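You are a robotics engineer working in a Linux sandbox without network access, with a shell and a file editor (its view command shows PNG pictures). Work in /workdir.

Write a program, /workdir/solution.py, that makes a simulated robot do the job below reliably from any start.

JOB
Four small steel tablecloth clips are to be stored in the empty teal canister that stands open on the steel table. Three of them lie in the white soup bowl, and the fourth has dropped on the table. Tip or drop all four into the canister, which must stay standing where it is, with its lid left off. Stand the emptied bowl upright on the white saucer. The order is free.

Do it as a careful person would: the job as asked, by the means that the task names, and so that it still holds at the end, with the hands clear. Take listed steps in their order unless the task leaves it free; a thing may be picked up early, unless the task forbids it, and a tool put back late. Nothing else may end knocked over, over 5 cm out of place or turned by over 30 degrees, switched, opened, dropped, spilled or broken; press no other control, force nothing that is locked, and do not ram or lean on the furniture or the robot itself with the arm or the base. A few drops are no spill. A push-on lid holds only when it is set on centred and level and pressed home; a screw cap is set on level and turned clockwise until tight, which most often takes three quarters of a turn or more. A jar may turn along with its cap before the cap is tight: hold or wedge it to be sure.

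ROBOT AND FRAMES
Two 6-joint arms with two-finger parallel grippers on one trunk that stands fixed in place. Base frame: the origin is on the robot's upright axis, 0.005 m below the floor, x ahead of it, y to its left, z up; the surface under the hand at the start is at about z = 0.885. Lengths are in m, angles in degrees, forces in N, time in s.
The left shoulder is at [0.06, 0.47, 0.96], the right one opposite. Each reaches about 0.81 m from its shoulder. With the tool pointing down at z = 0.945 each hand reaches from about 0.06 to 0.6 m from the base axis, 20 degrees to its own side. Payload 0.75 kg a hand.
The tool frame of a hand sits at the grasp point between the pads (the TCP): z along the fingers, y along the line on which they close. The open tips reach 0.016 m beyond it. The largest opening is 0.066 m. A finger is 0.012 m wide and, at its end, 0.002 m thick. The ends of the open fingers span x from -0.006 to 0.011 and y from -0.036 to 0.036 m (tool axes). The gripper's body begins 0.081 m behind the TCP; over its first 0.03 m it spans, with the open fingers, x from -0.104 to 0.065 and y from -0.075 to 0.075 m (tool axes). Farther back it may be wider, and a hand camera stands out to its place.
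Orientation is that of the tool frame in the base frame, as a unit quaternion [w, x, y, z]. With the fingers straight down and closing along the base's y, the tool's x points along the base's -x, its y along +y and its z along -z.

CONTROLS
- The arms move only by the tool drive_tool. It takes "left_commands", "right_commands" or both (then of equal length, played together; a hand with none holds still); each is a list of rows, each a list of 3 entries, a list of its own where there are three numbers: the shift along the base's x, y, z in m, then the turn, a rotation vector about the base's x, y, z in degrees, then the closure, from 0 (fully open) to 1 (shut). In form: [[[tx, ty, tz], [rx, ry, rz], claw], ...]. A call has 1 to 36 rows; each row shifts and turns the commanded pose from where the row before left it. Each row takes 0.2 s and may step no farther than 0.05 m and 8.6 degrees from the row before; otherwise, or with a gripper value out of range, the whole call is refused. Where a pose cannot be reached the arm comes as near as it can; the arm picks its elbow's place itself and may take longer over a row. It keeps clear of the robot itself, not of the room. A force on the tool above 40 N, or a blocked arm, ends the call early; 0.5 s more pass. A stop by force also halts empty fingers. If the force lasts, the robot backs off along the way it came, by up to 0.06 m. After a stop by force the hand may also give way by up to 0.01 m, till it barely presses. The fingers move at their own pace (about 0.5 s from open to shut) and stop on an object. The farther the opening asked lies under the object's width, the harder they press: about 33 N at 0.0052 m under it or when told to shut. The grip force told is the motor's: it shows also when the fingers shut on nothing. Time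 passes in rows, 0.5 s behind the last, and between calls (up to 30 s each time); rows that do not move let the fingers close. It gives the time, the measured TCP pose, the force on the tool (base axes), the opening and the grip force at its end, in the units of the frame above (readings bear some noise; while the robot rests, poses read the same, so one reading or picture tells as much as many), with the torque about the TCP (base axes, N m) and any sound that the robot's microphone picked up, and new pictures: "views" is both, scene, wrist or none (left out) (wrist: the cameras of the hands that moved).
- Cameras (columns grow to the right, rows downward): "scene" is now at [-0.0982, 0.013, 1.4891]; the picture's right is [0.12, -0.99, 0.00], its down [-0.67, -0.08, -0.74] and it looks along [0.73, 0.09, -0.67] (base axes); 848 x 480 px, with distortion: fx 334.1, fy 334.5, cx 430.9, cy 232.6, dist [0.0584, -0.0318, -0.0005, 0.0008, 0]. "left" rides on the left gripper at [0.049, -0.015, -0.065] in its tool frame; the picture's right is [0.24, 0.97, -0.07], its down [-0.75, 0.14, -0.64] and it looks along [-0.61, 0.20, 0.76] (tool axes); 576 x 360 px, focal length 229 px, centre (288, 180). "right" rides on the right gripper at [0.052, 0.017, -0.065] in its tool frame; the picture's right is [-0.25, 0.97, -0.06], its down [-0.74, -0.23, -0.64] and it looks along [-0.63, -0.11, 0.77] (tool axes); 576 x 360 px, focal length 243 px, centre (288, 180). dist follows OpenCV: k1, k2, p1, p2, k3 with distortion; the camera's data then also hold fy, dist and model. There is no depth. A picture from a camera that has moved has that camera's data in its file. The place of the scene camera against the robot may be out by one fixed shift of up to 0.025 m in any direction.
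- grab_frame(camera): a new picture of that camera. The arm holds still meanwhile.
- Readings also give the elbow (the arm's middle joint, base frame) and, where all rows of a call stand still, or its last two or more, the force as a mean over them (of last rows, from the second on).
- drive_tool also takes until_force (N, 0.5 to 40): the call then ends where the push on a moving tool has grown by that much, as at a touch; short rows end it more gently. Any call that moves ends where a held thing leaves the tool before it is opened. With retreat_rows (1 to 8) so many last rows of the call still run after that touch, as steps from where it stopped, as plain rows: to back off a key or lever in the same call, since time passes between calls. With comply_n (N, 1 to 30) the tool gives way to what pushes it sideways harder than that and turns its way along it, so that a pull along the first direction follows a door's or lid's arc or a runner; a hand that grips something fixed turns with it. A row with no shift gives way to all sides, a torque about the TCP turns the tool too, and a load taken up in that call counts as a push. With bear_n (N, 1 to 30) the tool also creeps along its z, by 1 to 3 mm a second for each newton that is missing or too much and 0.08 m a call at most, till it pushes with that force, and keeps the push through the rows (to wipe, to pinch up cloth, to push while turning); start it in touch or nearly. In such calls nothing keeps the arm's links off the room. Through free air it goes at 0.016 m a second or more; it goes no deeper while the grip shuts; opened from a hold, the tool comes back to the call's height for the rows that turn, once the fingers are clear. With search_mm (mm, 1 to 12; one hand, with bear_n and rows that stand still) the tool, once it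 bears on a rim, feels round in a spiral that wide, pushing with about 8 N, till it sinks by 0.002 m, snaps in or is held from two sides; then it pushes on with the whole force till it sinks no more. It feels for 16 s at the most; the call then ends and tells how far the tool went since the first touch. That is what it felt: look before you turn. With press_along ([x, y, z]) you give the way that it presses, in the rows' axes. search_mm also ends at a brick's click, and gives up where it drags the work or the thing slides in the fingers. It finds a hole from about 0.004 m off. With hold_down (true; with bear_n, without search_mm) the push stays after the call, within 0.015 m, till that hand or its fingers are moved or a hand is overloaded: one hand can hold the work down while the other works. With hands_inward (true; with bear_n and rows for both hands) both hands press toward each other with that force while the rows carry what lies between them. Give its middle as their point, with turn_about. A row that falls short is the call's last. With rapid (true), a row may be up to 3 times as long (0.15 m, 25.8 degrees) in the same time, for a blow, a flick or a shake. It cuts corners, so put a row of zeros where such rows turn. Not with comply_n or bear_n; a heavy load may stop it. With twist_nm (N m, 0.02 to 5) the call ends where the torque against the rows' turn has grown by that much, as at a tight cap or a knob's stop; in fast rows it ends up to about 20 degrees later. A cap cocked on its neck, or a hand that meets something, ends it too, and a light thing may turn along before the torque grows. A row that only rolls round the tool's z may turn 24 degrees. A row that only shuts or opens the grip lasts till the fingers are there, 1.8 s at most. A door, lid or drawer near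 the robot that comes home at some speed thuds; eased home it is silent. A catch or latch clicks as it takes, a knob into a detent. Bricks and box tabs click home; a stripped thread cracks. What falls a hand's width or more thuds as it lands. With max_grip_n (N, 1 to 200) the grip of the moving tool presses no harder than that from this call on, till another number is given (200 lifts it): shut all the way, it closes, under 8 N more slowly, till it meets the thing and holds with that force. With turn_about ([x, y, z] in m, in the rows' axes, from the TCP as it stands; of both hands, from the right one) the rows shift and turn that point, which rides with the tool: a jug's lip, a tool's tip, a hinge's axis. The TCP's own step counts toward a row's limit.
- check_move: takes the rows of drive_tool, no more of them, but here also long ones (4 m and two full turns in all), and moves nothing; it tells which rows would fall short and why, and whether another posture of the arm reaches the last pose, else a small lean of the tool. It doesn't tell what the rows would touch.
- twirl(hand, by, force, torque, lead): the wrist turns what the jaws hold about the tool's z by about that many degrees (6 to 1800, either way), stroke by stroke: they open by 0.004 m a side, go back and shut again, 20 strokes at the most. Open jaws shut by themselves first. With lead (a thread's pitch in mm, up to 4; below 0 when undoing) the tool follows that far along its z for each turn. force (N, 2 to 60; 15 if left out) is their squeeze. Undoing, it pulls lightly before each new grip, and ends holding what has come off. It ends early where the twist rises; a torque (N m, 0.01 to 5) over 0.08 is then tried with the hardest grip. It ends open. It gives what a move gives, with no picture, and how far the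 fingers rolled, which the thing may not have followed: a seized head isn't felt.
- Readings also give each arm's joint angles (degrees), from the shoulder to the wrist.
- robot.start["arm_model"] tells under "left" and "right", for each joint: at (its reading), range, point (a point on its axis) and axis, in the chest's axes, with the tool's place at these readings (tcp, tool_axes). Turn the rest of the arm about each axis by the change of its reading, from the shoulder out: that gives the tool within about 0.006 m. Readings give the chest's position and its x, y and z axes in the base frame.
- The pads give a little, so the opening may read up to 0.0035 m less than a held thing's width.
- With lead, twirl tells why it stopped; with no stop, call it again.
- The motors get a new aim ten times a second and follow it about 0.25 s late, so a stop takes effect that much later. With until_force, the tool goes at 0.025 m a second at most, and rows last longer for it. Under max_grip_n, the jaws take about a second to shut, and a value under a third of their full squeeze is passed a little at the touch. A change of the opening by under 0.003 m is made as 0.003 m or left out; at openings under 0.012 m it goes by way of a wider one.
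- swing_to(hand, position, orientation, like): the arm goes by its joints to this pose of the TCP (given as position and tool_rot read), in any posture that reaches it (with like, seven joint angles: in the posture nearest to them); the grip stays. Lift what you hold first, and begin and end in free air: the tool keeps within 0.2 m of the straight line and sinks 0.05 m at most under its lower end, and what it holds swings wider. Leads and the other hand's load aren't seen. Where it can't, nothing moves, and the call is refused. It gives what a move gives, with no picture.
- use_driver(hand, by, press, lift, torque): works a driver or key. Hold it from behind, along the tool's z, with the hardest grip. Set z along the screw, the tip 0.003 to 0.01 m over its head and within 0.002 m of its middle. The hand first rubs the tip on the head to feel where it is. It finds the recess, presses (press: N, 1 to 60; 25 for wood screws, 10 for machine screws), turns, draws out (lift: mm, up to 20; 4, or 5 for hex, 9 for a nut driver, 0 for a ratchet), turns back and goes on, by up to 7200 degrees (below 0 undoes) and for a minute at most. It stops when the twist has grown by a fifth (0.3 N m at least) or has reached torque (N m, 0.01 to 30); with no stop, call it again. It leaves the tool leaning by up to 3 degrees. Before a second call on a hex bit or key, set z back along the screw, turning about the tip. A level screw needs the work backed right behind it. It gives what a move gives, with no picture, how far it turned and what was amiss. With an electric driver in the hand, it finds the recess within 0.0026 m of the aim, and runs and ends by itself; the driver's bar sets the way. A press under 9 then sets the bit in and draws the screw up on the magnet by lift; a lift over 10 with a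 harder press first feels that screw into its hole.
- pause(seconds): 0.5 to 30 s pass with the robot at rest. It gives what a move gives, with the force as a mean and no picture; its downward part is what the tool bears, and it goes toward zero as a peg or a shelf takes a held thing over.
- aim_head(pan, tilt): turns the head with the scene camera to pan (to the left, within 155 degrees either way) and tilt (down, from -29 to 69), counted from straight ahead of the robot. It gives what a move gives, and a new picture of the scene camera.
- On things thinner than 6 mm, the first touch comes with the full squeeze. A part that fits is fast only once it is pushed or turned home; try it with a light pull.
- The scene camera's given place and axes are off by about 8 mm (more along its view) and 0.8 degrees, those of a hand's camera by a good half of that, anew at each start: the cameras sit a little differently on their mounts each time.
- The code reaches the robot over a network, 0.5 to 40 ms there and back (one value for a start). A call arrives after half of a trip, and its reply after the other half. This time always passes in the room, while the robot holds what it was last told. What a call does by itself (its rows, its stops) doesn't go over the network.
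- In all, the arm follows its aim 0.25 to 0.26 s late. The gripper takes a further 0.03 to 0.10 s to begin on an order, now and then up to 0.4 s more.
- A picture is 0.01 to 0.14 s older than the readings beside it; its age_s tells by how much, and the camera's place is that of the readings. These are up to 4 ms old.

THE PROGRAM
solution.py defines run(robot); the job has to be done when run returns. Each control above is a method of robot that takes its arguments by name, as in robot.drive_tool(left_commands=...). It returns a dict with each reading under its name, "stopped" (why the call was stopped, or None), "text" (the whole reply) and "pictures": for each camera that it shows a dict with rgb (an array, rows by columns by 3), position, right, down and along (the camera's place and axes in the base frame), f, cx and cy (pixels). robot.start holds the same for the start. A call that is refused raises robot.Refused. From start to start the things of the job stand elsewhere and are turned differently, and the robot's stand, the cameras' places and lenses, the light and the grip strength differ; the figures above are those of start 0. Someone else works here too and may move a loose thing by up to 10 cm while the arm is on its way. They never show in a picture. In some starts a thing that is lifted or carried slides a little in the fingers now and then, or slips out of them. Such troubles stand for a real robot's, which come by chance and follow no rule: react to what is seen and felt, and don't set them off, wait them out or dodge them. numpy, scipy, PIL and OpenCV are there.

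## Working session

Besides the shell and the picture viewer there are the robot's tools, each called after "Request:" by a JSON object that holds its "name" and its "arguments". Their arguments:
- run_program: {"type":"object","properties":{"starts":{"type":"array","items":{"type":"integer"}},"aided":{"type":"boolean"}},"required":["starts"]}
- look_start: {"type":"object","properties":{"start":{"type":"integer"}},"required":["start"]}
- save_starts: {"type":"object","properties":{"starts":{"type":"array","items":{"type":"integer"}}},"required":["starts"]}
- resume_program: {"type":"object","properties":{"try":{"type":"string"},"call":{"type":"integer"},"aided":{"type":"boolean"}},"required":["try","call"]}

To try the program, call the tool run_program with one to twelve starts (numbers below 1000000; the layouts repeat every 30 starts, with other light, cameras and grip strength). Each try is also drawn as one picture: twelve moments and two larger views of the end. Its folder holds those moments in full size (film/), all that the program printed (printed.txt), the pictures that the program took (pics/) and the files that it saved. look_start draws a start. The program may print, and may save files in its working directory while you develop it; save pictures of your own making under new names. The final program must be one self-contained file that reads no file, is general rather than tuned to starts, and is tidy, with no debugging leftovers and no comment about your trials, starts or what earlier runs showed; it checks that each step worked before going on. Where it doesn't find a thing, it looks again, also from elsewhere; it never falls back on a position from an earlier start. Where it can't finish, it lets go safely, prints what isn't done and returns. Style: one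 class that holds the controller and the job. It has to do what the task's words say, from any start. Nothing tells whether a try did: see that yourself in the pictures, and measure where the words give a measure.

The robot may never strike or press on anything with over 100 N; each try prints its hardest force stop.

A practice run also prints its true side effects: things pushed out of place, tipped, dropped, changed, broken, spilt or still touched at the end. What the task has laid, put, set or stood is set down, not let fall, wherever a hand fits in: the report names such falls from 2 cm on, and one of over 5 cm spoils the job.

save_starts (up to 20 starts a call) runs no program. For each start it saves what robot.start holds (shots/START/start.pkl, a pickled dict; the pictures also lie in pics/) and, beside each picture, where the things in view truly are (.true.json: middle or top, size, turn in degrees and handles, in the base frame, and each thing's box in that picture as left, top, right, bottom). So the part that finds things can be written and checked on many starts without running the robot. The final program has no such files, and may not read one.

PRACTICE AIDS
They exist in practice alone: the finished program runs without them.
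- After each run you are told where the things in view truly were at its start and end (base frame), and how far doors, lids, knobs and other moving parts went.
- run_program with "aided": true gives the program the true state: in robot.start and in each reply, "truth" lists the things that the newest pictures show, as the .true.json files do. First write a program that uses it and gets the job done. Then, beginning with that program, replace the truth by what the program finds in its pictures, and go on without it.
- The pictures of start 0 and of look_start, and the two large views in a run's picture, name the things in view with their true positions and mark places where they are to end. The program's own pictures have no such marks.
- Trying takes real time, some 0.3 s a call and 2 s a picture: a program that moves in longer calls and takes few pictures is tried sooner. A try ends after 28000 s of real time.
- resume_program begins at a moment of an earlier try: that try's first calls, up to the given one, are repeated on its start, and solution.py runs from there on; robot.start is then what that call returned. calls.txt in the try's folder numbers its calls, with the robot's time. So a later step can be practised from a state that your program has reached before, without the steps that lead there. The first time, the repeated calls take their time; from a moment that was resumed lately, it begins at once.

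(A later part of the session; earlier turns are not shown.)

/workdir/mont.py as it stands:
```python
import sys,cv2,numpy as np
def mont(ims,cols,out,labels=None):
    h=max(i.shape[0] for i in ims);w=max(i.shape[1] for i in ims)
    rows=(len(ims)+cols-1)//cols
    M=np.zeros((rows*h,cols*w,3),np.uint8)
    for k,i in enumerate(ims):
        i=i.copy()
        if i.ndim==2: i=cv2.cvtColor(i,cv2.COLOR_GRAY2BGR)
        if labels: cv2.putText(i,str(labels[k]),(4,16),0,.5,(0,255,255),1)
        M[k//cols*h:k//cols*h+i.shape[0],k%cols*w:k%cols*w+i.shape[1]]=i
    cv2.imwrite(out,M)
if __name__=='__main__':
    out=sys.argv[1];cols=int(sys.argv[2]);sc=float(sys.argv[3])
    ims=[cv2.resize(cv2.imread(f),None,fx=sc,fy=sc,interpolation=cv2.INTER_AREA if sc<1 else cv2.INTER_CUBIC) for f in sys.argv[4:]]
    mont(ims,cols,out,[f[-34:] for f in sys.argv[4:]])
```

View /workdir/v/a.png

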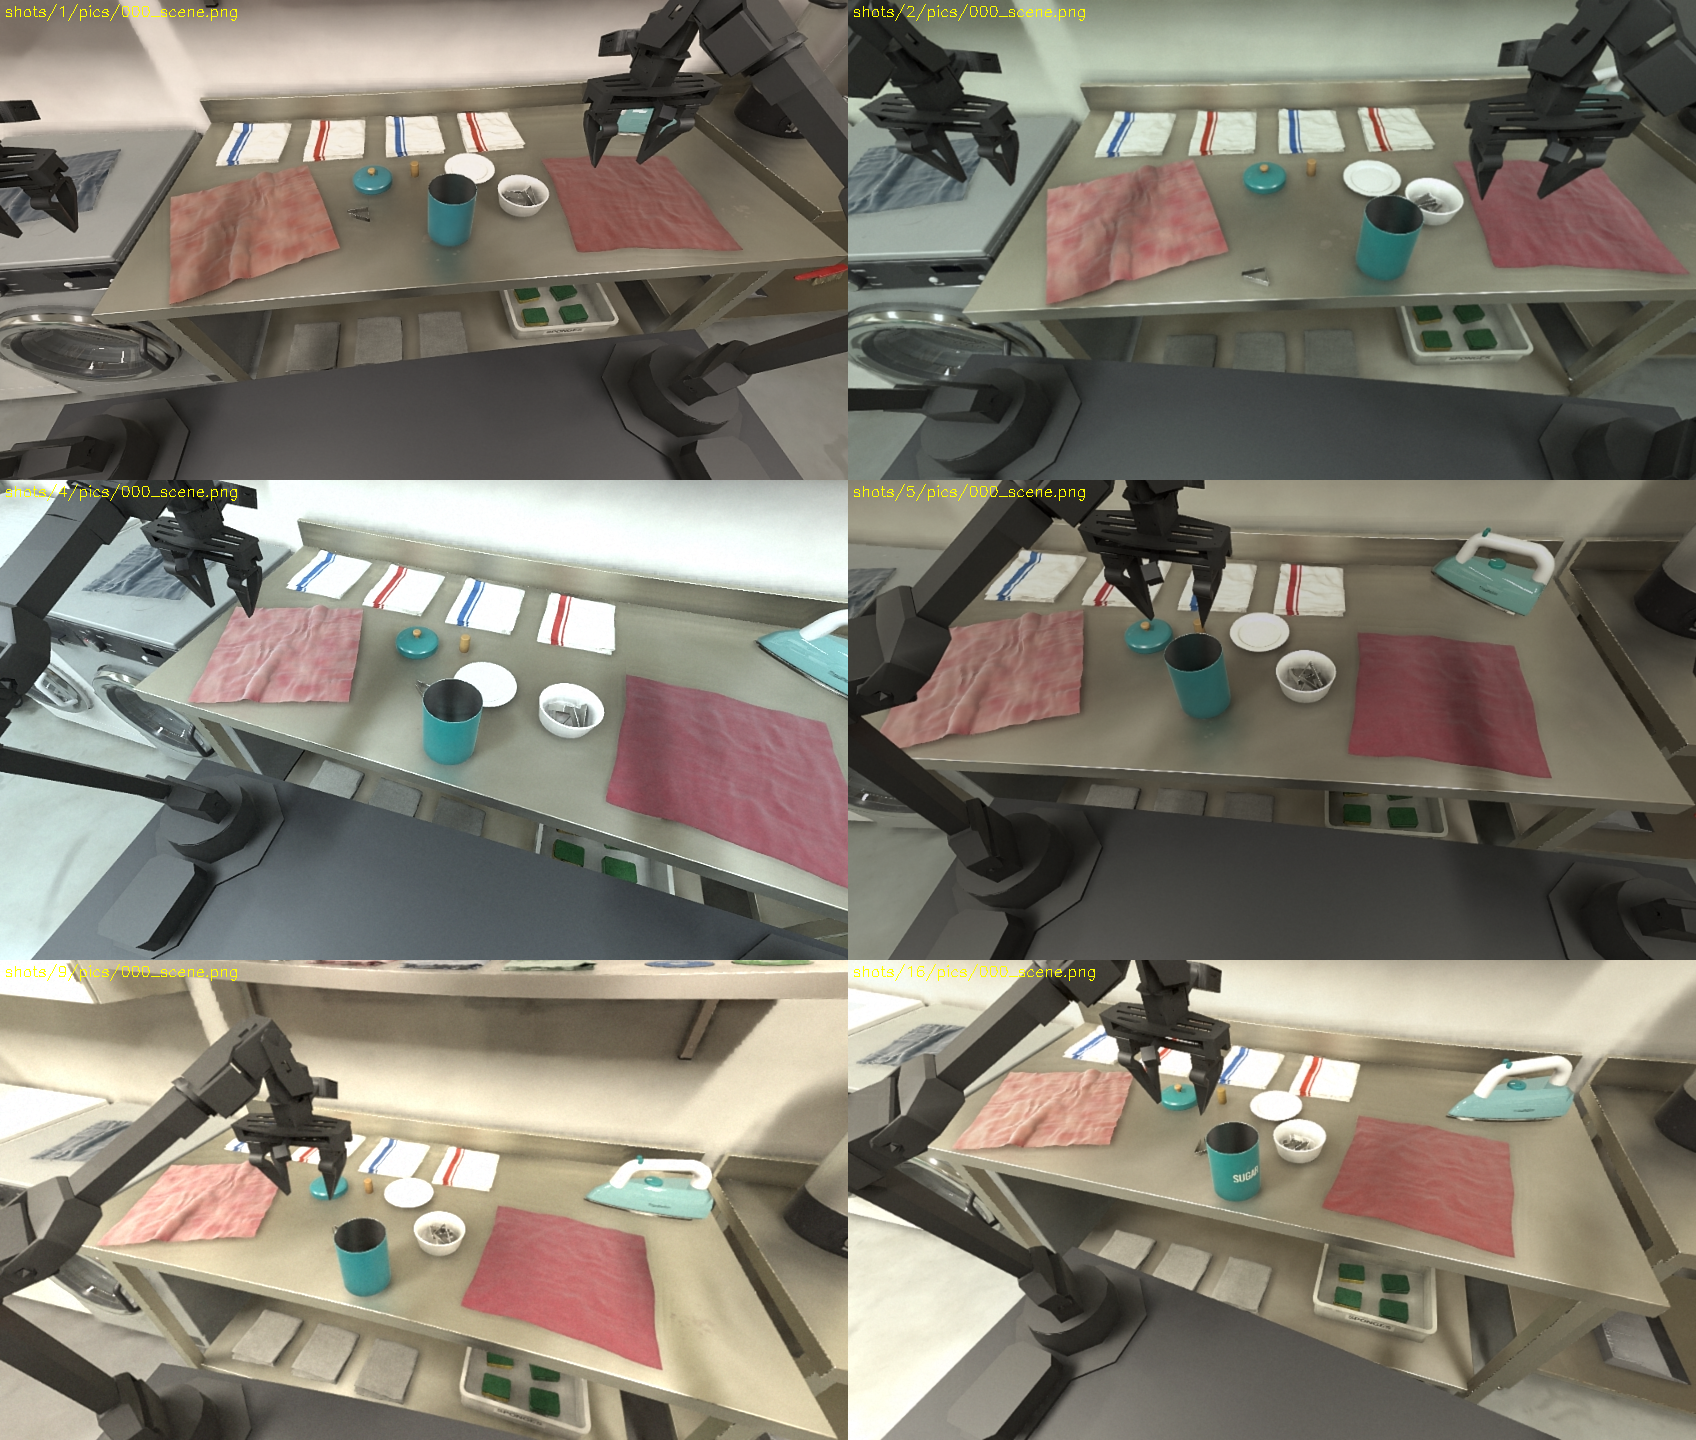

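View /workdir/v/b.png

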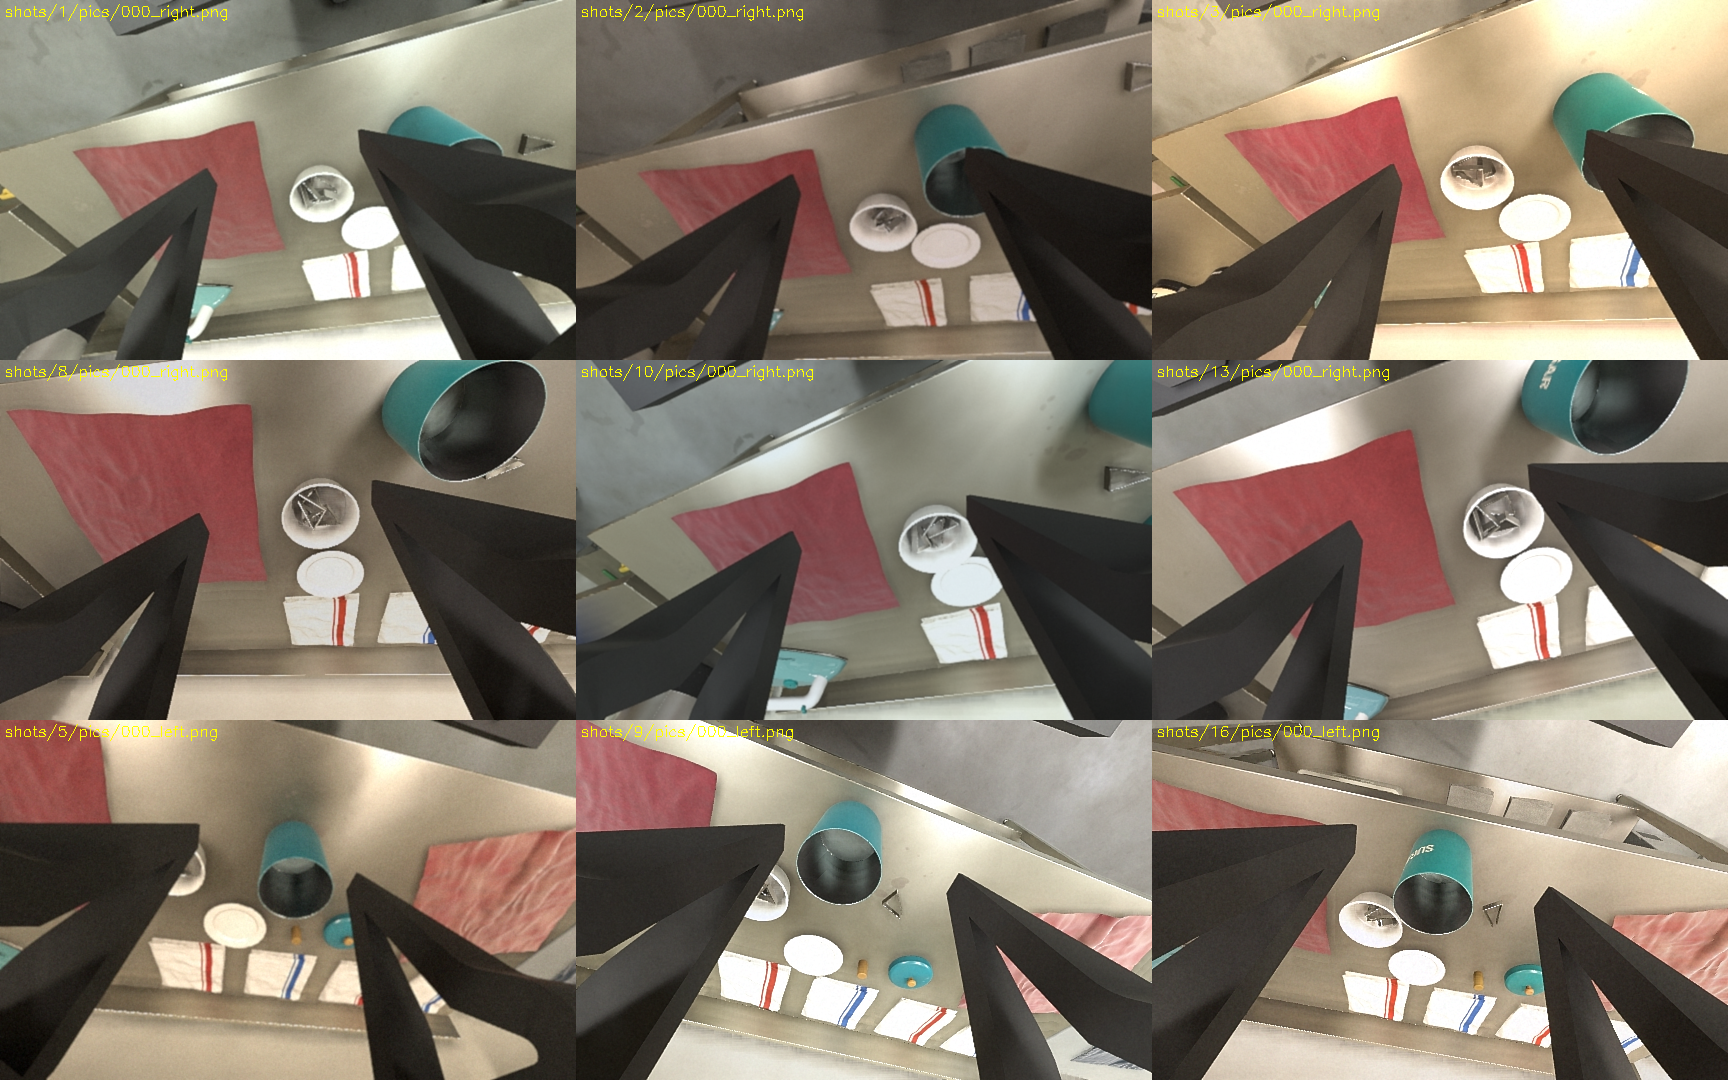

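```bash
cd /workdir && cat > dev.py <<'E'
import json,pickle,numpy as np,cv2
from mont import mont
def load(s):
    d=pickle.load(open(f'shots/{s}/start.pkl','rb'))
    t=json.load(open(f'shots/{s}/pics/000_scene.true.json'))['things']
    return d,t
def proj(c,P):
    P=np.asarray(P,float)-c['position']
    z=P@np.array(c['along']);x=P@np.array(c['right'])/z;y=P@np.array(c['down'])/z
    if 'dist' in c:
        k1,k2,p1,p2,k3=c['dist'];r=x*x+y*y;g=1+k1*r+k2*r*r+k3*r**3
        x,y=x*g+2*p1*x*y+p2*(r+2*x*x),y*g+p1*(r+2*y*y)+2*p2*x*y
    return np.stack([c['cx']+c['f']*x,c['cy']+c.get('fy',c['f'])*y],-1)
def circ(x,y,z,r,n=60):
    a=np.linspace(0,2*np.pi,n,endpoint=False)
    return np.stack([x+r*np.cos(a),y+r*np.sin(a),np.full(n,z)],1)
def overlay(c,t,k=1):
    im=cv2.resize(c['rgb'][...,::-1].copy(),None,fx=k,fy=k,interpolation=cv2.INTER_CUBIC)
    for x in t:
        if x['name'] in('canister','soup bowl','saucer'):
            zs=x['foot_top_z'] if x['name']=='canister' else x['foot_top_z'][1:]
            for z in zs:
                for p in proj(c,circ(*x['centre'][:2],z,x['size'][1]/2)):
                    if abs(p).max()<3000: cv2.circle(im,(int((p[0]+.5)*k),int((p[1]+.5)*k)),1,(0,0,255),-1)
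        elif 'clip' in x['name']:
            p=proj(c,x['centre'])
            if abs(p).max()<3000: cv2.circle(im,(int((p[0]+.5)*k),int((p[1]+.5)*k)),2,(0,255,0),-1)
    return im
E
python3 -c "
from dev import *
ims=[]
for s,c in [(0,'right'),(1,'right'),(2,'right'),(3,'right'),(8,'right'),(13,'right'),(5,'left'),(9,'left'),(16,'left')]:
    d,t=load(s);ims.append(overlay(d['pictures'][c],t))
mont(ims,3,'v/a.png')
ims=[]
for s in [0,1,2,3,8,13]:
    d,t=load(s);c=d['pictures']['scene'];im=overlay(c,t,3)
    p=np.mean([proj(c,x['centre']) for x in t if x['name'] in('canister','soup bowl','saucer')],0).astype(int)*3
    ims.append(im[p[1]-200:p[1]+300,p[0]-290:p[0]+290])
mont(ims,3,'v/b.png')
"
```

```text
(no output)
```

View /workdir/v/a.png

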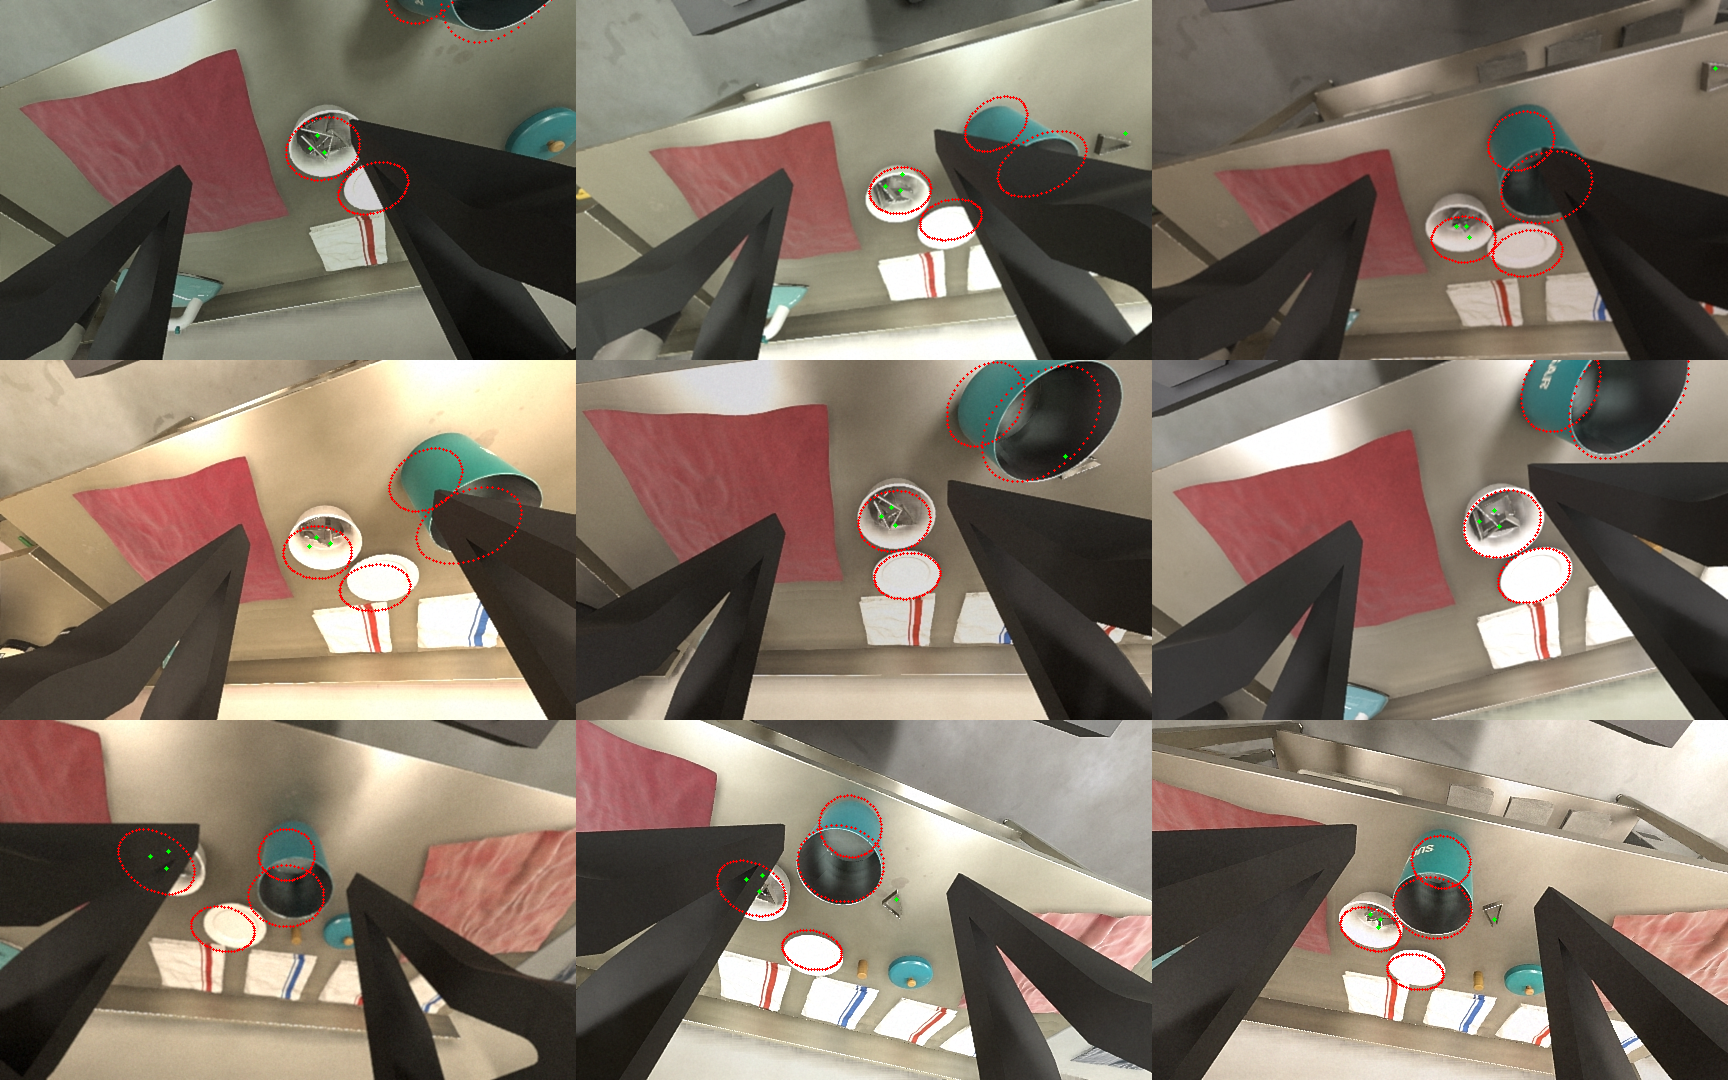

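View /workdir/v/b.png

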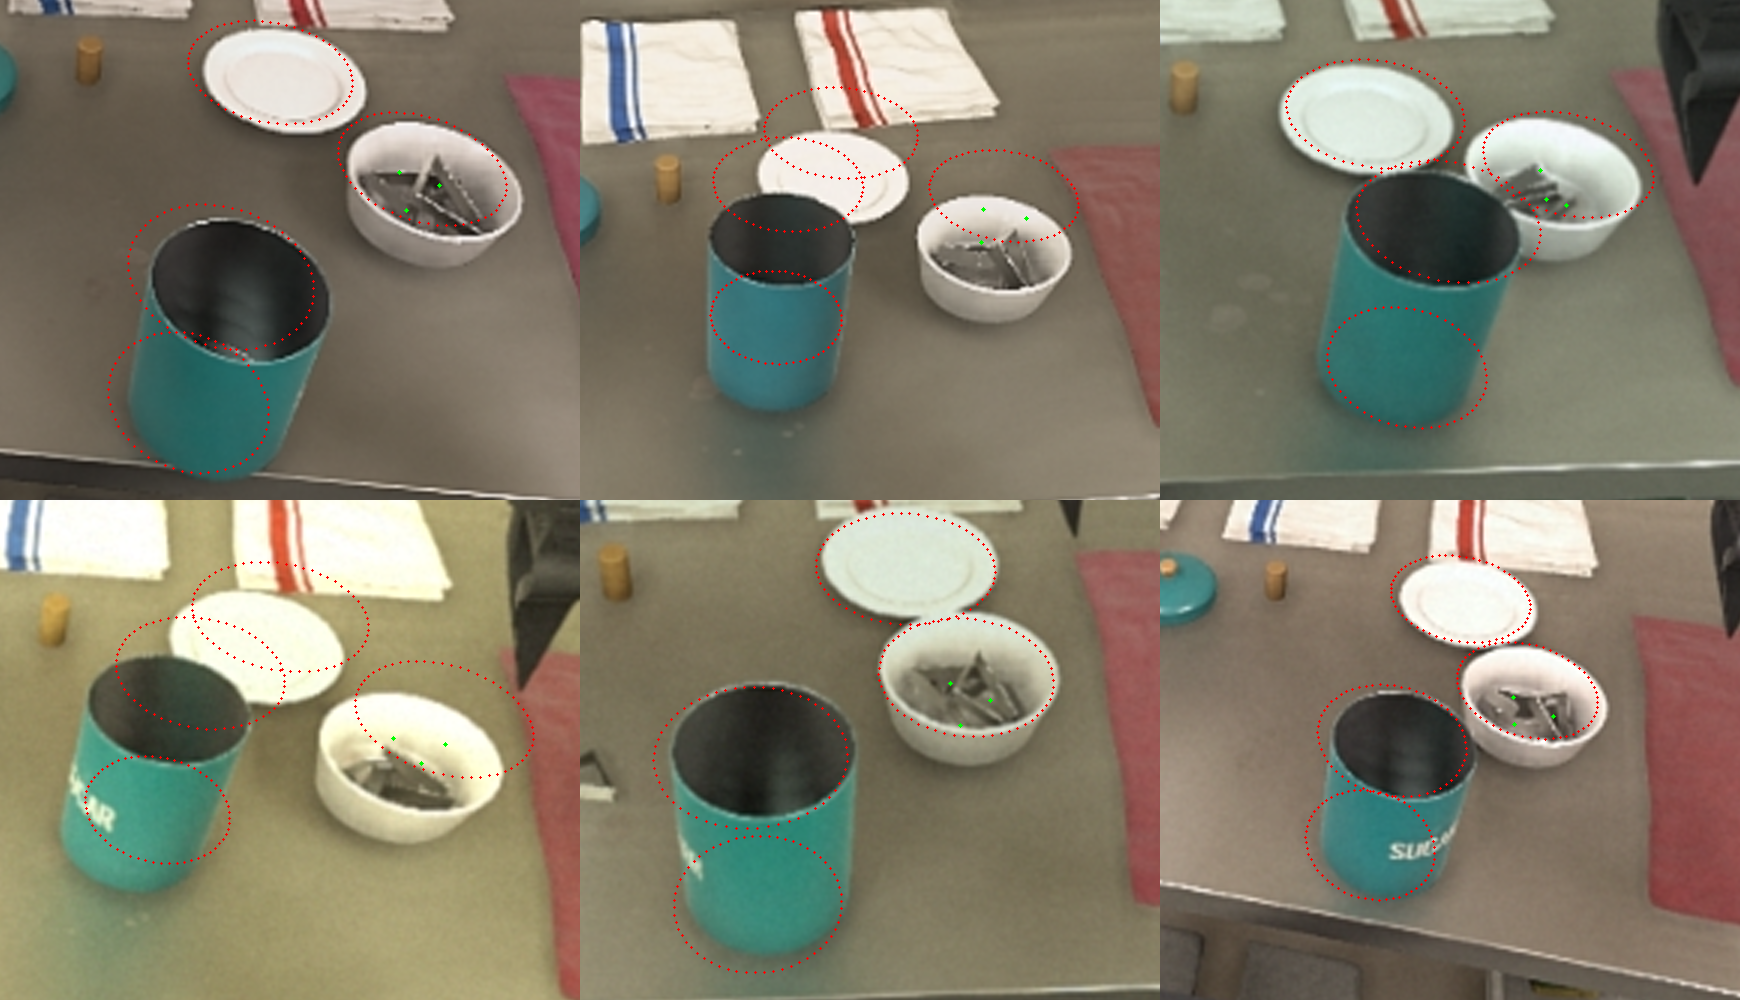

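```bash
cd /workdir && cat > solution.py <<'E'
import numpy as np, pickle, os, time
from scipy.spatial.transform import Rotation as Rot
def R_of(q): return Rot.from_quat([q[1],q[2],q[3],q[0]]).as_matrix()
def tool(yaw,lean,roll=0):
    return (Rot.from_euler('z',yaw,degrees=True)*Rot.from_euler('y',180-lean,degrees=True)*Rot.from_euler('z',roll,degrees=True)).as_matrix()
class X:
    def __init__(s,robot):
        s.r=robot;s.last=robot.start;s.log=[robot.start]
        s.cmd={h:(np.array(s.last[h+'_position']),R_of(s.last[h+'_tool_rot'])) for h in('left','right')}
        s.claw={'left':0,'right':0}
    def move(s,h,p,R,claw=None,views='none',step=.03,**k):
        if claw is not None: s.claw[h]=claw
        p=np.array(p,float);p0,R0=s.cmd[h]
        rv=Rot.from_matrix(R@R0.T).as_rotvec(degrees=True)
        n=int(max(1,np.ceil(np.linalg.norm(p-p0)/step),np.ceil(np.linalg.norm(rv)/7)))
        rows=[[list((p-p0)/n),list(rv/n),s.claw[h]]]*n+[[[0,0,0],[0,0,0],s.claw[h]]]*2
        o=s.r.drive_tool(**{h+'_commands':rows},views=views,**k)
        s.cmd[h]=(p,R);s.last=o;s.log.append(o)
        print(len(s.log)-1,h,'t',o['t'],'err',np.round((np.array(o[h+'_position'])-p)*1000,1),np.round(Rot.from_matrix(R_of(o[h+'_tool_rot'])@R.T).as_rotvec(degrees=True),1),'F',o[h+'_ft_force'],o[h+'_wrist_torque'],'gap',o[h+'_finger_gap'],o[h+'_grasp_force'],o[h+'_joint angles'],o['stopped'])
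        return o
def run(robot):
    x=X(robot);print(os.getcwd(),os.listdir('.'),robot.start['truth'])
    T=robot.start['truth']
    b=np.array([0.472,-0.256,0.943]);c=np.array([0.275,0.085,0.892])
    x.move('right',[.35,-.3,1.1],tool(30,30),views='wrist')
    x.move('right',b+[-.03,-.02,.08],tool(30,-15),views='wrist')
    x.move('right',b+[-.03,-.02,.03],tool(30,0),views='wrist')
    x.move('right',b+[-.13,-.07,-.01],tool(30,60),views='both')
    x.move('right',b+[-.13,-.07,.01],tool(30,30),claw=.5,views='wrist')
    x.move('right',b+[-.13,-.07,.1],tool(30,30),claw=1,views='wrist')
    x.move('left',c+[0,.03,.25],tool(-60,0),views='wrist')
    x.move('left',c+[0,0,.08],tool(-60,0),views='wrist')
    o=x.move('left',c+[0,0,.045],tool(-60,0),views='both')
    print(o['text'])
    o=x.move('left',c+[0,0,-.02],tool(-60,0),views='wrist',step=.005,until_force=5)
    print(o['text'])
    o=robot.pause(seconds=.5);print(o['text'])
    o=robot.drive_tool(left_commands=[[[0,0,.01],[0,0,0],0]]*5);print(o['text'])
    x.cmd['left']=(np.array(o['left_position']),R_of(o['left_tool_rot']))
    x.move('left',[.3,.1,1.15],tool(-60,0))
    x.move('left',[.35,.0,1.2],tool(-70,90),views='scene')
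    x.move('left',[.35,.0,1.2],tool(-70,90,60),views='scene')
    x.move('left',[.35,.0,1.2],tool(-70,90,-30),claw=1,views='both')
    print(robot.check_move(right_commands=[[[.5,0,0],[0,0,0],0]]))
    pickle.dump(x.log,open('log.pkl','wb'))
E
```

```text
(no output)
```

Request:
{"name": "run_program", "arguments": {"starts": [0], "aided": true}}

```text
start 0: the program ran to its end; ended at 37 s after 17 calls; force stops 0; side effects: none; picture: runs/003_start0/film.png
truly, at the start (base frame, m): tablecloth clip middle [0.471, -0.275, 0.925], turned -112.0 degrees; canister middle [0.288, -0.085, 0.953], turned -3.0 degrees; tablecloth clip middle [0.494, -0.253, 0.913], turned -57.0 degrees; tablecloth clip middle [0.466, -0.257, 0.9], turned 11.0 degrees; tablecloth clip middle [0.275, 0.085, 0.892], turned -139.0 degrees; soup bowl middle [0.472, -0.256, 0.914], turned -88.0 degrees; saucer middle [0.625, -0.168, 0.893], turned -88.0 degrees; stained napkin middle [0.456, 0.423, 0.886], its own corners [[0.228, 0.519, 0.886], [0.355, 0.197, 0.886], [0.686, 0.326, 0.886], [0.557, 0.654, 0.887]], 99% lying open
truly, at the end (base frame, m): tablecloth clip middle [0.47, -0.274, 0.925], turned -111.0 degrees; canister middle [0.288, -0.085, 0.953], turned -3.0 degrees; tablecloth clip middle [0.493, -0.252, 0.913], turned -56.0 degrees; tablecloth clip middle [0.466, -0.256, 0.9], turned 12.0 degrees; tablecloth clip middle [0.275, 0.085, 0.892], turned -139.0 degrees; soup bowl middle [0.471, -0.255, 0.914], turned -87.0 degrees; saucer middle [0.625, -0.168, 0.893], turned -88.0 degrees; napkin middle [0.486, -0.546, 0.886], its own corners [[0.31, -0.349, 0.887], [0.293, -0.713, 0.886], [0.653, -0.735, 0.886], [0.669, -0.372, 0.886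]], 100% lying open; wine cork middle [0.624, 0.009, 0.906], turned -88.0 degrees; lid middle [0.6, 0.129, 0.907], turned -88.0 degrees
6, 0.0, 28.4, 0.1, 122.4, -2.6] None
12 left t 30.4 err [ 1.  -4.7 17.8] [-2.  -0.4  0.2] F [-0.4, -3.7, 6.8] [0.29, 0.08, 0.39] gap 0.0661 0.1 [52.3, 1.4, 0.0, 97.8, 122.0, 20.7, -122.8] None
13 left t 33.1 err [ 1.2 -3.8 10.2] [-0.4  0.6 -2.2] F [-6.8, 10.2, -4.5] [-0.23, 0.05, -0.4] gap 0.0661 0.0 [50.9, 1.9, 0.0, 97.4, 112.7, 23.1, -173.6] None
14 left t 36.7 err [ 3.9 -6.3 11.3] [-1.2 -0.1  1.3] F [5.3, -4.4, 2.2] [-0.21, -0.13, -0.37] gap 0.0 25.7 [52.7, 1.9, 0.0, 97.8, 123.1, 19.2, -94.0] None
{'stopped': None, 'text': 'right hand would fall short: row 1 (row 1: the arm is stretched; short by 0.225 m and 0.0 degrees; no clear posture reaches the last pose from here)', 'right hand would fall short': 'row 1 (row 1: the arm is stretched; short by 0.225 m and 0.0 degrees; no clear posture reaches the last pose from here)', 'truth': [{'name': 'tablecloth clip', 'centre': [0.47, -0.274, 0.925], 'size': [0.054, 0.043, 0.014], 'yaw': -111.0, 'tilt': 23, 'foot_top_z': [0.905, 0.945]}, {'name': 'canister', 'centre': [0.288, -0.085, 0.953], 'size': [0.106, 0.106, 0.135], 'yaw': -3.0, 'tilt': 0, 'foot_top_z': [0.885, 1.02]}, {'name': 'tablecloth clip', 'centre': [0.493, -0.252, 0.913], 'size': [0.054, 0.043, 0.014], 'yaw': -56.0, 'tilt': 4, 'foot_top_z': [0.904, 0.922]}, {'name': 'tablecloth clip', 'centre': [0.466, -0.256, 0.9], 'size': [0.054, 0.043, 0.014], 'yaw': 12.0, 'tilt': 0, 'foot_top_z': [0.893, 0.907]}, {'name': 'tablecloth clip', 'centre': [0.275, 0.085, 0.892], 'size': [0.054, 0.043, 0.014], 'yaw': -139.0, 'tilt': 0, 'foot_top_z': [0.885, 0.899]}, {'name': 'soup bowl', 'centre': [0.471, -0.255, 0.914], 'size': [0.124, 0.118, 0.058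], 'yaw': -87.0, 'tilt': 0, 'foot_top_z': [0.885, 0.943]}, {'name': 'saucer', 'centre': [0.625, -0.168, 0.893], 'size': [0.144, 0.144, 0.016], 'yaw': -88.0, 'tilt': 0, 'foot_top_z': [0.885, 0.901]}, {'name': 'napkin', 'centre': [0.486, -0.546, 0.886], 'corners': [[0.669, -0.372, 0.886], [0.31, -0.349, 0.887], [0.293, -0.713, 0.886], [0.653, -0.735, 0.886]], 'top_z': 0.887, 'own_corners': [[0.31, -0.349, 0.887], [0.293, -0.713, 0.886], [0.653, -0.735, 0.886], [0.669, -0.372, 0.886]], 'lies_open': 1.0}, {'name': 'wine cork', 'centre': [0.624, 0.009, 0.906], 'size': [0.024, 0.024, 0.042], 'yaw': -88.0, 'tilt': 0, 'foot_top_z': [0.885, 0.927]}, {'name': 'lid', 'centre': [0.6, 0.129, 0.907], 'size': [0.112, 0.112, 0.044], 'yaw': -88.0, 'tilt': 0, 'foot_top_z': [0.885, 0.929], 'handles': [[0.6, 0.129, 0.924]]}], 'pictures': {}}
```

```bash
cd /workdir; ls runs/003_start0 runs/003_start0/*/ | head -80 | tr '\n' ' '; grep -v -E "^(right_|chest|head|left_elb)" runs/003_start0/printed.txt | cut -c1-260; cat runs/003_start0/calls.txt | cut -c1-200
```

```text
runs/003_start0: calls.txt film film.png log.pkl pics printed.txt solution.py  runs/003_start0/film/: 00_0s.png 01_6s.png 02_8s.png 03_8s.png 04_16s.png 05_19s.png 06_24s.png 07_30s.png 08_33s.png 09_33s.png 10_37s.png 11_37s.png  runs/003_start0/pics/: 000_left.json 000_left.png 000_right.json 000_right.png 000_scene.json 000_scene.png 001_right.json 001_right.png 002_right.json 002_right.png 003_right.json 003_right.png 005_right.json 005_right.png 005_scene.json 005_scene.png 006_right.json 006_right.png 007_right.json 007_right.png 008_left.json 008_left.png 010_left.json 010_left.png 011_left.json 011_left.png 011_scene.json 011_scene.png 012_left.json 012_left.png 017_scene.json 017_scene.png 018_scene.json 018_scene.png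 019_left.json 019_left.png 019_scene.json 019_scene.png /workdir/runs/003_start0 ['.link', 'solution.py', 'printed.txt', 'pics'] [{'name': 'tablecloth clip', 'centre': [0.471, -0.275, 0.925], 'size': [0.054, 0.043, 0.014], 'yaw': -112.0, 'tilt': 23, 'foot_top_z': [0.905, 0.945]}, {'name': 'canister', 'centre': [0.2
1 right t 2.4 err [-0.7 -0.6 -2.3] [-0.3  1.1  0.4] F [9.8, 7.1, 8.4] [-0.29, 0.3, 0.0] gap 0.0661 0.0 [30.2, -22.7, 0.0, 110.3, 0.3, 63.6, -0.2] None
2 right t 4.7 err [-6.  -0.9 -1.1] [ 0.5  0.6 -0.1] F [-20.0, -9.1, -8.7] [0.32, -0.3, 0.03] gap 0.0661 0.0 [27.2, 23.7, 0.0, 65.6, 0.0, 106.0, -2.9] None
3 right t 6.3 err [ -1.7  -0.2 -12.2] [-0.5  2.   0.2] F [18.2, 10.3, 2.9] [-0.24, 0.32, -0.01] gap 0.0661 0.1 [26.8, 16.5, 0.0, 87.2, 0.4, 78.4, -3.5] None
4 right t 8.5 err [16.7 10.8  5.3] [-6.1 11.4  1.3] F [12.7, 6.5, 0.7] [0.04, 0.33, 0.3] gap 0.0661 0.1 [24.1, -19.2, 0.0, 148.1, 52.4, 7.0, -56.7] None
5 right t 10.6 err [12.8  5.4  7.2] [-5.4 10.9  0.4] F [-11.0, -6.2, -5.9] [0.24, -0.29, -0.01] gap 0.0331 0.1 [25.5, -12.6, 0.0, 125.3, 2.8, 49.7, -6.1] None
6 right t 12.2 err [17.6  8.1 -1.4] [-6.4 12.4  0.5] F [-0.7, 0.3, -10.7] [0.28, -0.32, -0.01] gap 0.0 25.7 [25.7, -14.5, 0.0, 110.5, 2.2, 68.0, -5.2] None
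7 left t 15.5 err [ 1.3  0.5 -3.6] [0.2 0.1 0.4] F [-10.1, 18.7, -15.5] [-0.42, -0.16, 0.03] gap 0.0661 0.1 [58.6, 14.9, 0.0, 54.9, 0.0, 110.5, -1.0] None
8 left t 17.6 err [-0.5  0.5  3.3] [-0.1 -0.1  0.1] F [2.3, -2.2, 6.5] [0.33, 0.29, -0.03] gap 0.0661 0.1 [60.9, 17.0, 0.0, 83.4, 0.0, 79.5, 0.9] None
9 left t 19.0 err [-1.3  1.2  2.4] [-0.1 -0.1  0.1] F [2.4, -2.0, 5.4] [0.33, 0.31, 0.04] gap 0.0661 0.0 [60.9, 18.5, 0.0, 88.2, 0.0, 73.3, 0.9] None
t: 19.0
left_position: [0.2737, 0.0862, 0.9394]
left_tool_rot: [0.001, 0.499, 0.866, 0.0]
left_ft_force: [2.4, -2.0, 5.4]
left_mean force: [2.21, -2.31, 6.45]
left_wrist_torque: [0.33, 0.31, 0.04]
left_finger_gap: 0.0661
left_grasp_force: 0.0
left_joint angles: [60.9, 18.5, 0.0, 88.2, 0.0, 73.3, 0.9]
left joints allow a turn about the tool's z of: [170.0, -170.0]
10 left t 21.6 err [-1.1  0.6 29.5] [-0.2 -0.1 -0.3] F [1.2, -2.6, 1.1] [-0.45, -0.02, -0.05] gap 0.0661 0.0 [60.9, 21.0, 0.0, 92.1, 0.0, 66.7, 0.7] stopped in row 10 (left hand): the force on the tool changed by as much as was asked; the commanded pose now li
t: 21.6
left_position: [0.2739, 0.0856, 0.9015]
left_tool_rot: [0.002, 0.502, 0.865, -0.001]
left_ft_force: [1.2, -2.6, 1.1]
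left_wrist_torque: [-0.45, -0.02, -0.05]
left_finger_gap: 0.0661
left_grasp_force: 0.0
left_joint angles: [60.9, 21.0, 0.0, 92.1, 0.0, 66.7, 0.7]
left joints allow a turn about the tool's z of: [170.0, -170.0]
stopped in row 10 (left hand): the force on the tool changed by as much as was asked; the commanded pose now lies on the row's line, as far along as the tool got
t: 22.7
left_position: [0.273, 0.0877, 0.9016]
left_tool_rot: [-0.003, 0.501, 0.865, 0.001]
left_ft_force: [-3.4, 4.5, -2.3]
left_mean force: [-2.23, 2.77, -1.64]
left_wrist_torque: [-0.35, -0.29, 0.0]
left_finger_gap: 0.0661
left_grasp_force: 0.0
left_joint angles: [60.8, 21.0, 0.0, 92.1, 0.1, 67.3, 0.6]
t: 24.2
left_position: [0.2731, 0.0881, 0.9377]
left_tool_rot: [-0.016, 0.501, 0.865, 0.008]
left_ft_force: [-1.2, 1.8, -8.9]
left_wrist_torque: [-0.35, -0.31, -0.02]
left_finger_gap: 0.0661
left_grasp_force: 0.0
left_joint angles: [60.8, 19.6, 0.0, 86.9, 0.1, 75.5, 0.6]
left joints allow a turn about the tool's z of: [170.0, -170.0]
11 left t 26.8 err [ 1.9 -4.8 16.5] [-1.4 -0.8  0.3] F [-14.4, 20.5, -19.4] [-0.34, -0.27, 0.04] gap 0.0661 0.0 [57.1, 27.6, 0.0, 28.4, 0.1, 122.4, -2.6] None
12 left t 30.4 err [ 1.  -4.7 17.8] [-2.  -0.4  0.2] F [-0.4, -3.7, 6.8] [0.29, 0.08, 0.39] gap 0.0661 0.1 [52.3, 1.4, 0.0, 97.8, 122.0, 20.7, -122.8] None
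13 left t 33.1 err [ 1.2 -3.8 10.2] [-0.4  0.6 -2.2] F [-6.8, 10.2, -4.5] [-0.23, 0.05, -0.4] gap 0.0661 0.0 [50.9, 1.9, 0.0, 97.4, 112.7, 23.1, -173.6] None
14 left t 36.7 err [ 3.9 -6.3 11.3] [-1.2 -0.1  1.3] F [5.3, -4.4, 2.2] [-0.21, -0.13, -0.37] gap 0.0 25.7 [52.7, 1.9, 0.0, 97.8, 123.1, 19.2, -94.0] None
{'stopped': None, 'text': 'right hand would fall short: row 1 (row 1: the arm is stretched; short by 0.225 m and 0.0 degrees; no clear posture reaches the last pose from here)', 'right hand would fall short': 'row 1 (row 1: the arm is stretched; short by 0.225
1 2.4 s drive_tool
2 4.7 s drive_tool
3 6.3 s drive_tool
4 8.5 s drive_tool
5 10.6 s drive_tool
6 12.2 s drive_tool
7 15.5 s drive_tool
8 17.6 s drive_tool
9 19.0 s drive_tool
10 21.6 s drive_tool
11 22.7 s pause
12 24.2 s drive_tool
13 26.8 s drive_tool
14 30.4 s drive_tool
15 33.1 s drive_tool
16 36.7 s drive_tool
17 36.7 s check_move
```

View /workdir/runs/003_start0/film.png

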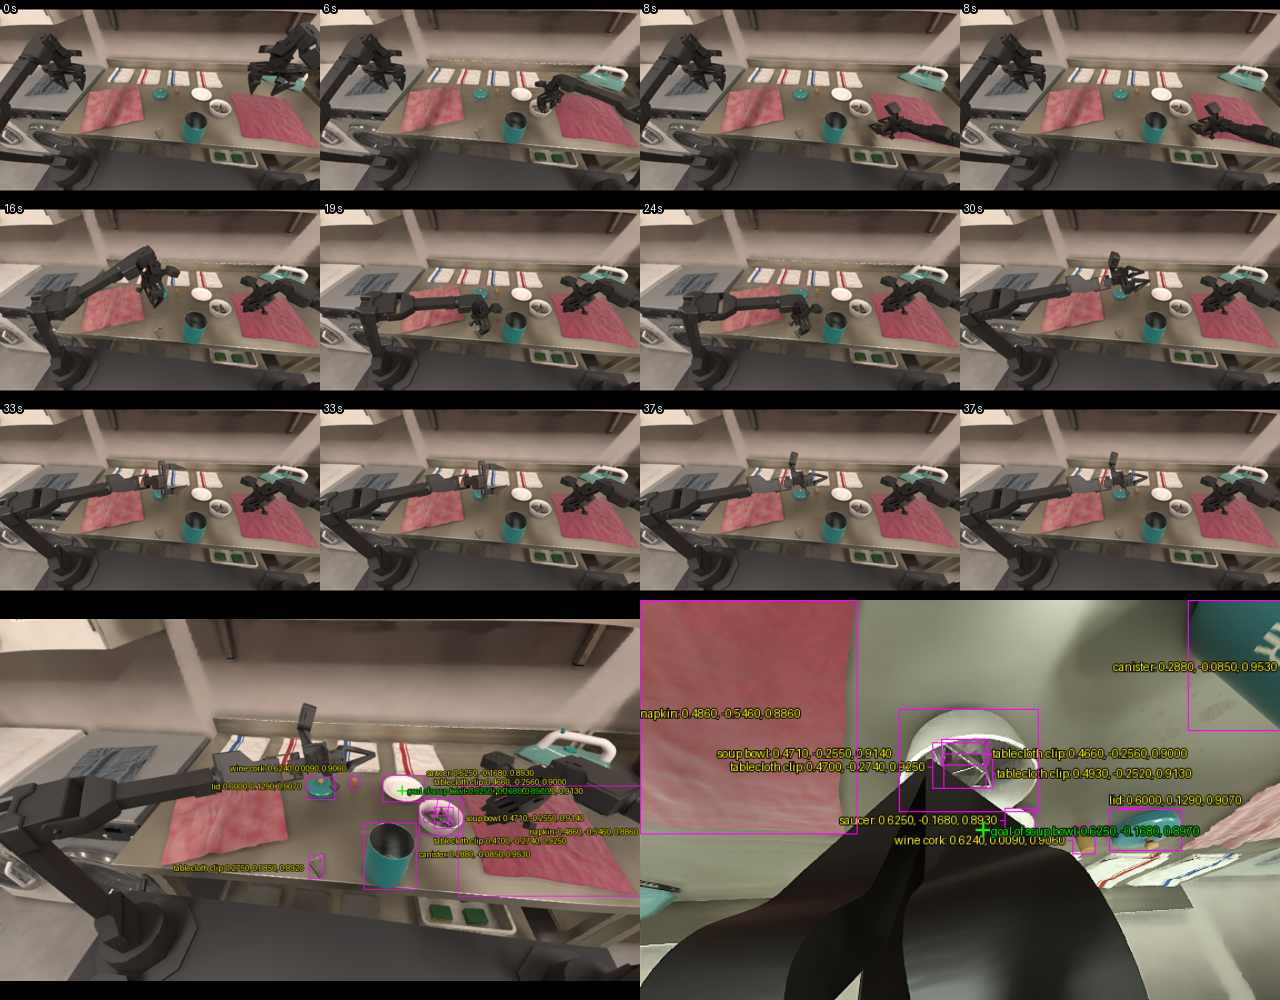

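```bash
cd /workdir && P=runs/003_start0/pics; python3 mont.py v/a.png 2 1.5 $P/{002,003,005,006}_right.png $P/{010,011}_left.png; python3 -c "
import cv2
from mont import mont
ims=[cv2.resize(cv2.imread('$P/%s_scene.png'%n)[y:y+200,x:x+280],None,fx=3,fy=3,interpolation=cv2.INTER_CUBIC) for n,x,y in [('017',270,20),('018',270,20),('019',270,20),('011',280,180)]]
ims=[(255*(i/255.)**.6).astype('uint8') for i in ims]
mont(ims,2,'v/b.png')"
```

```text
(no output)
```

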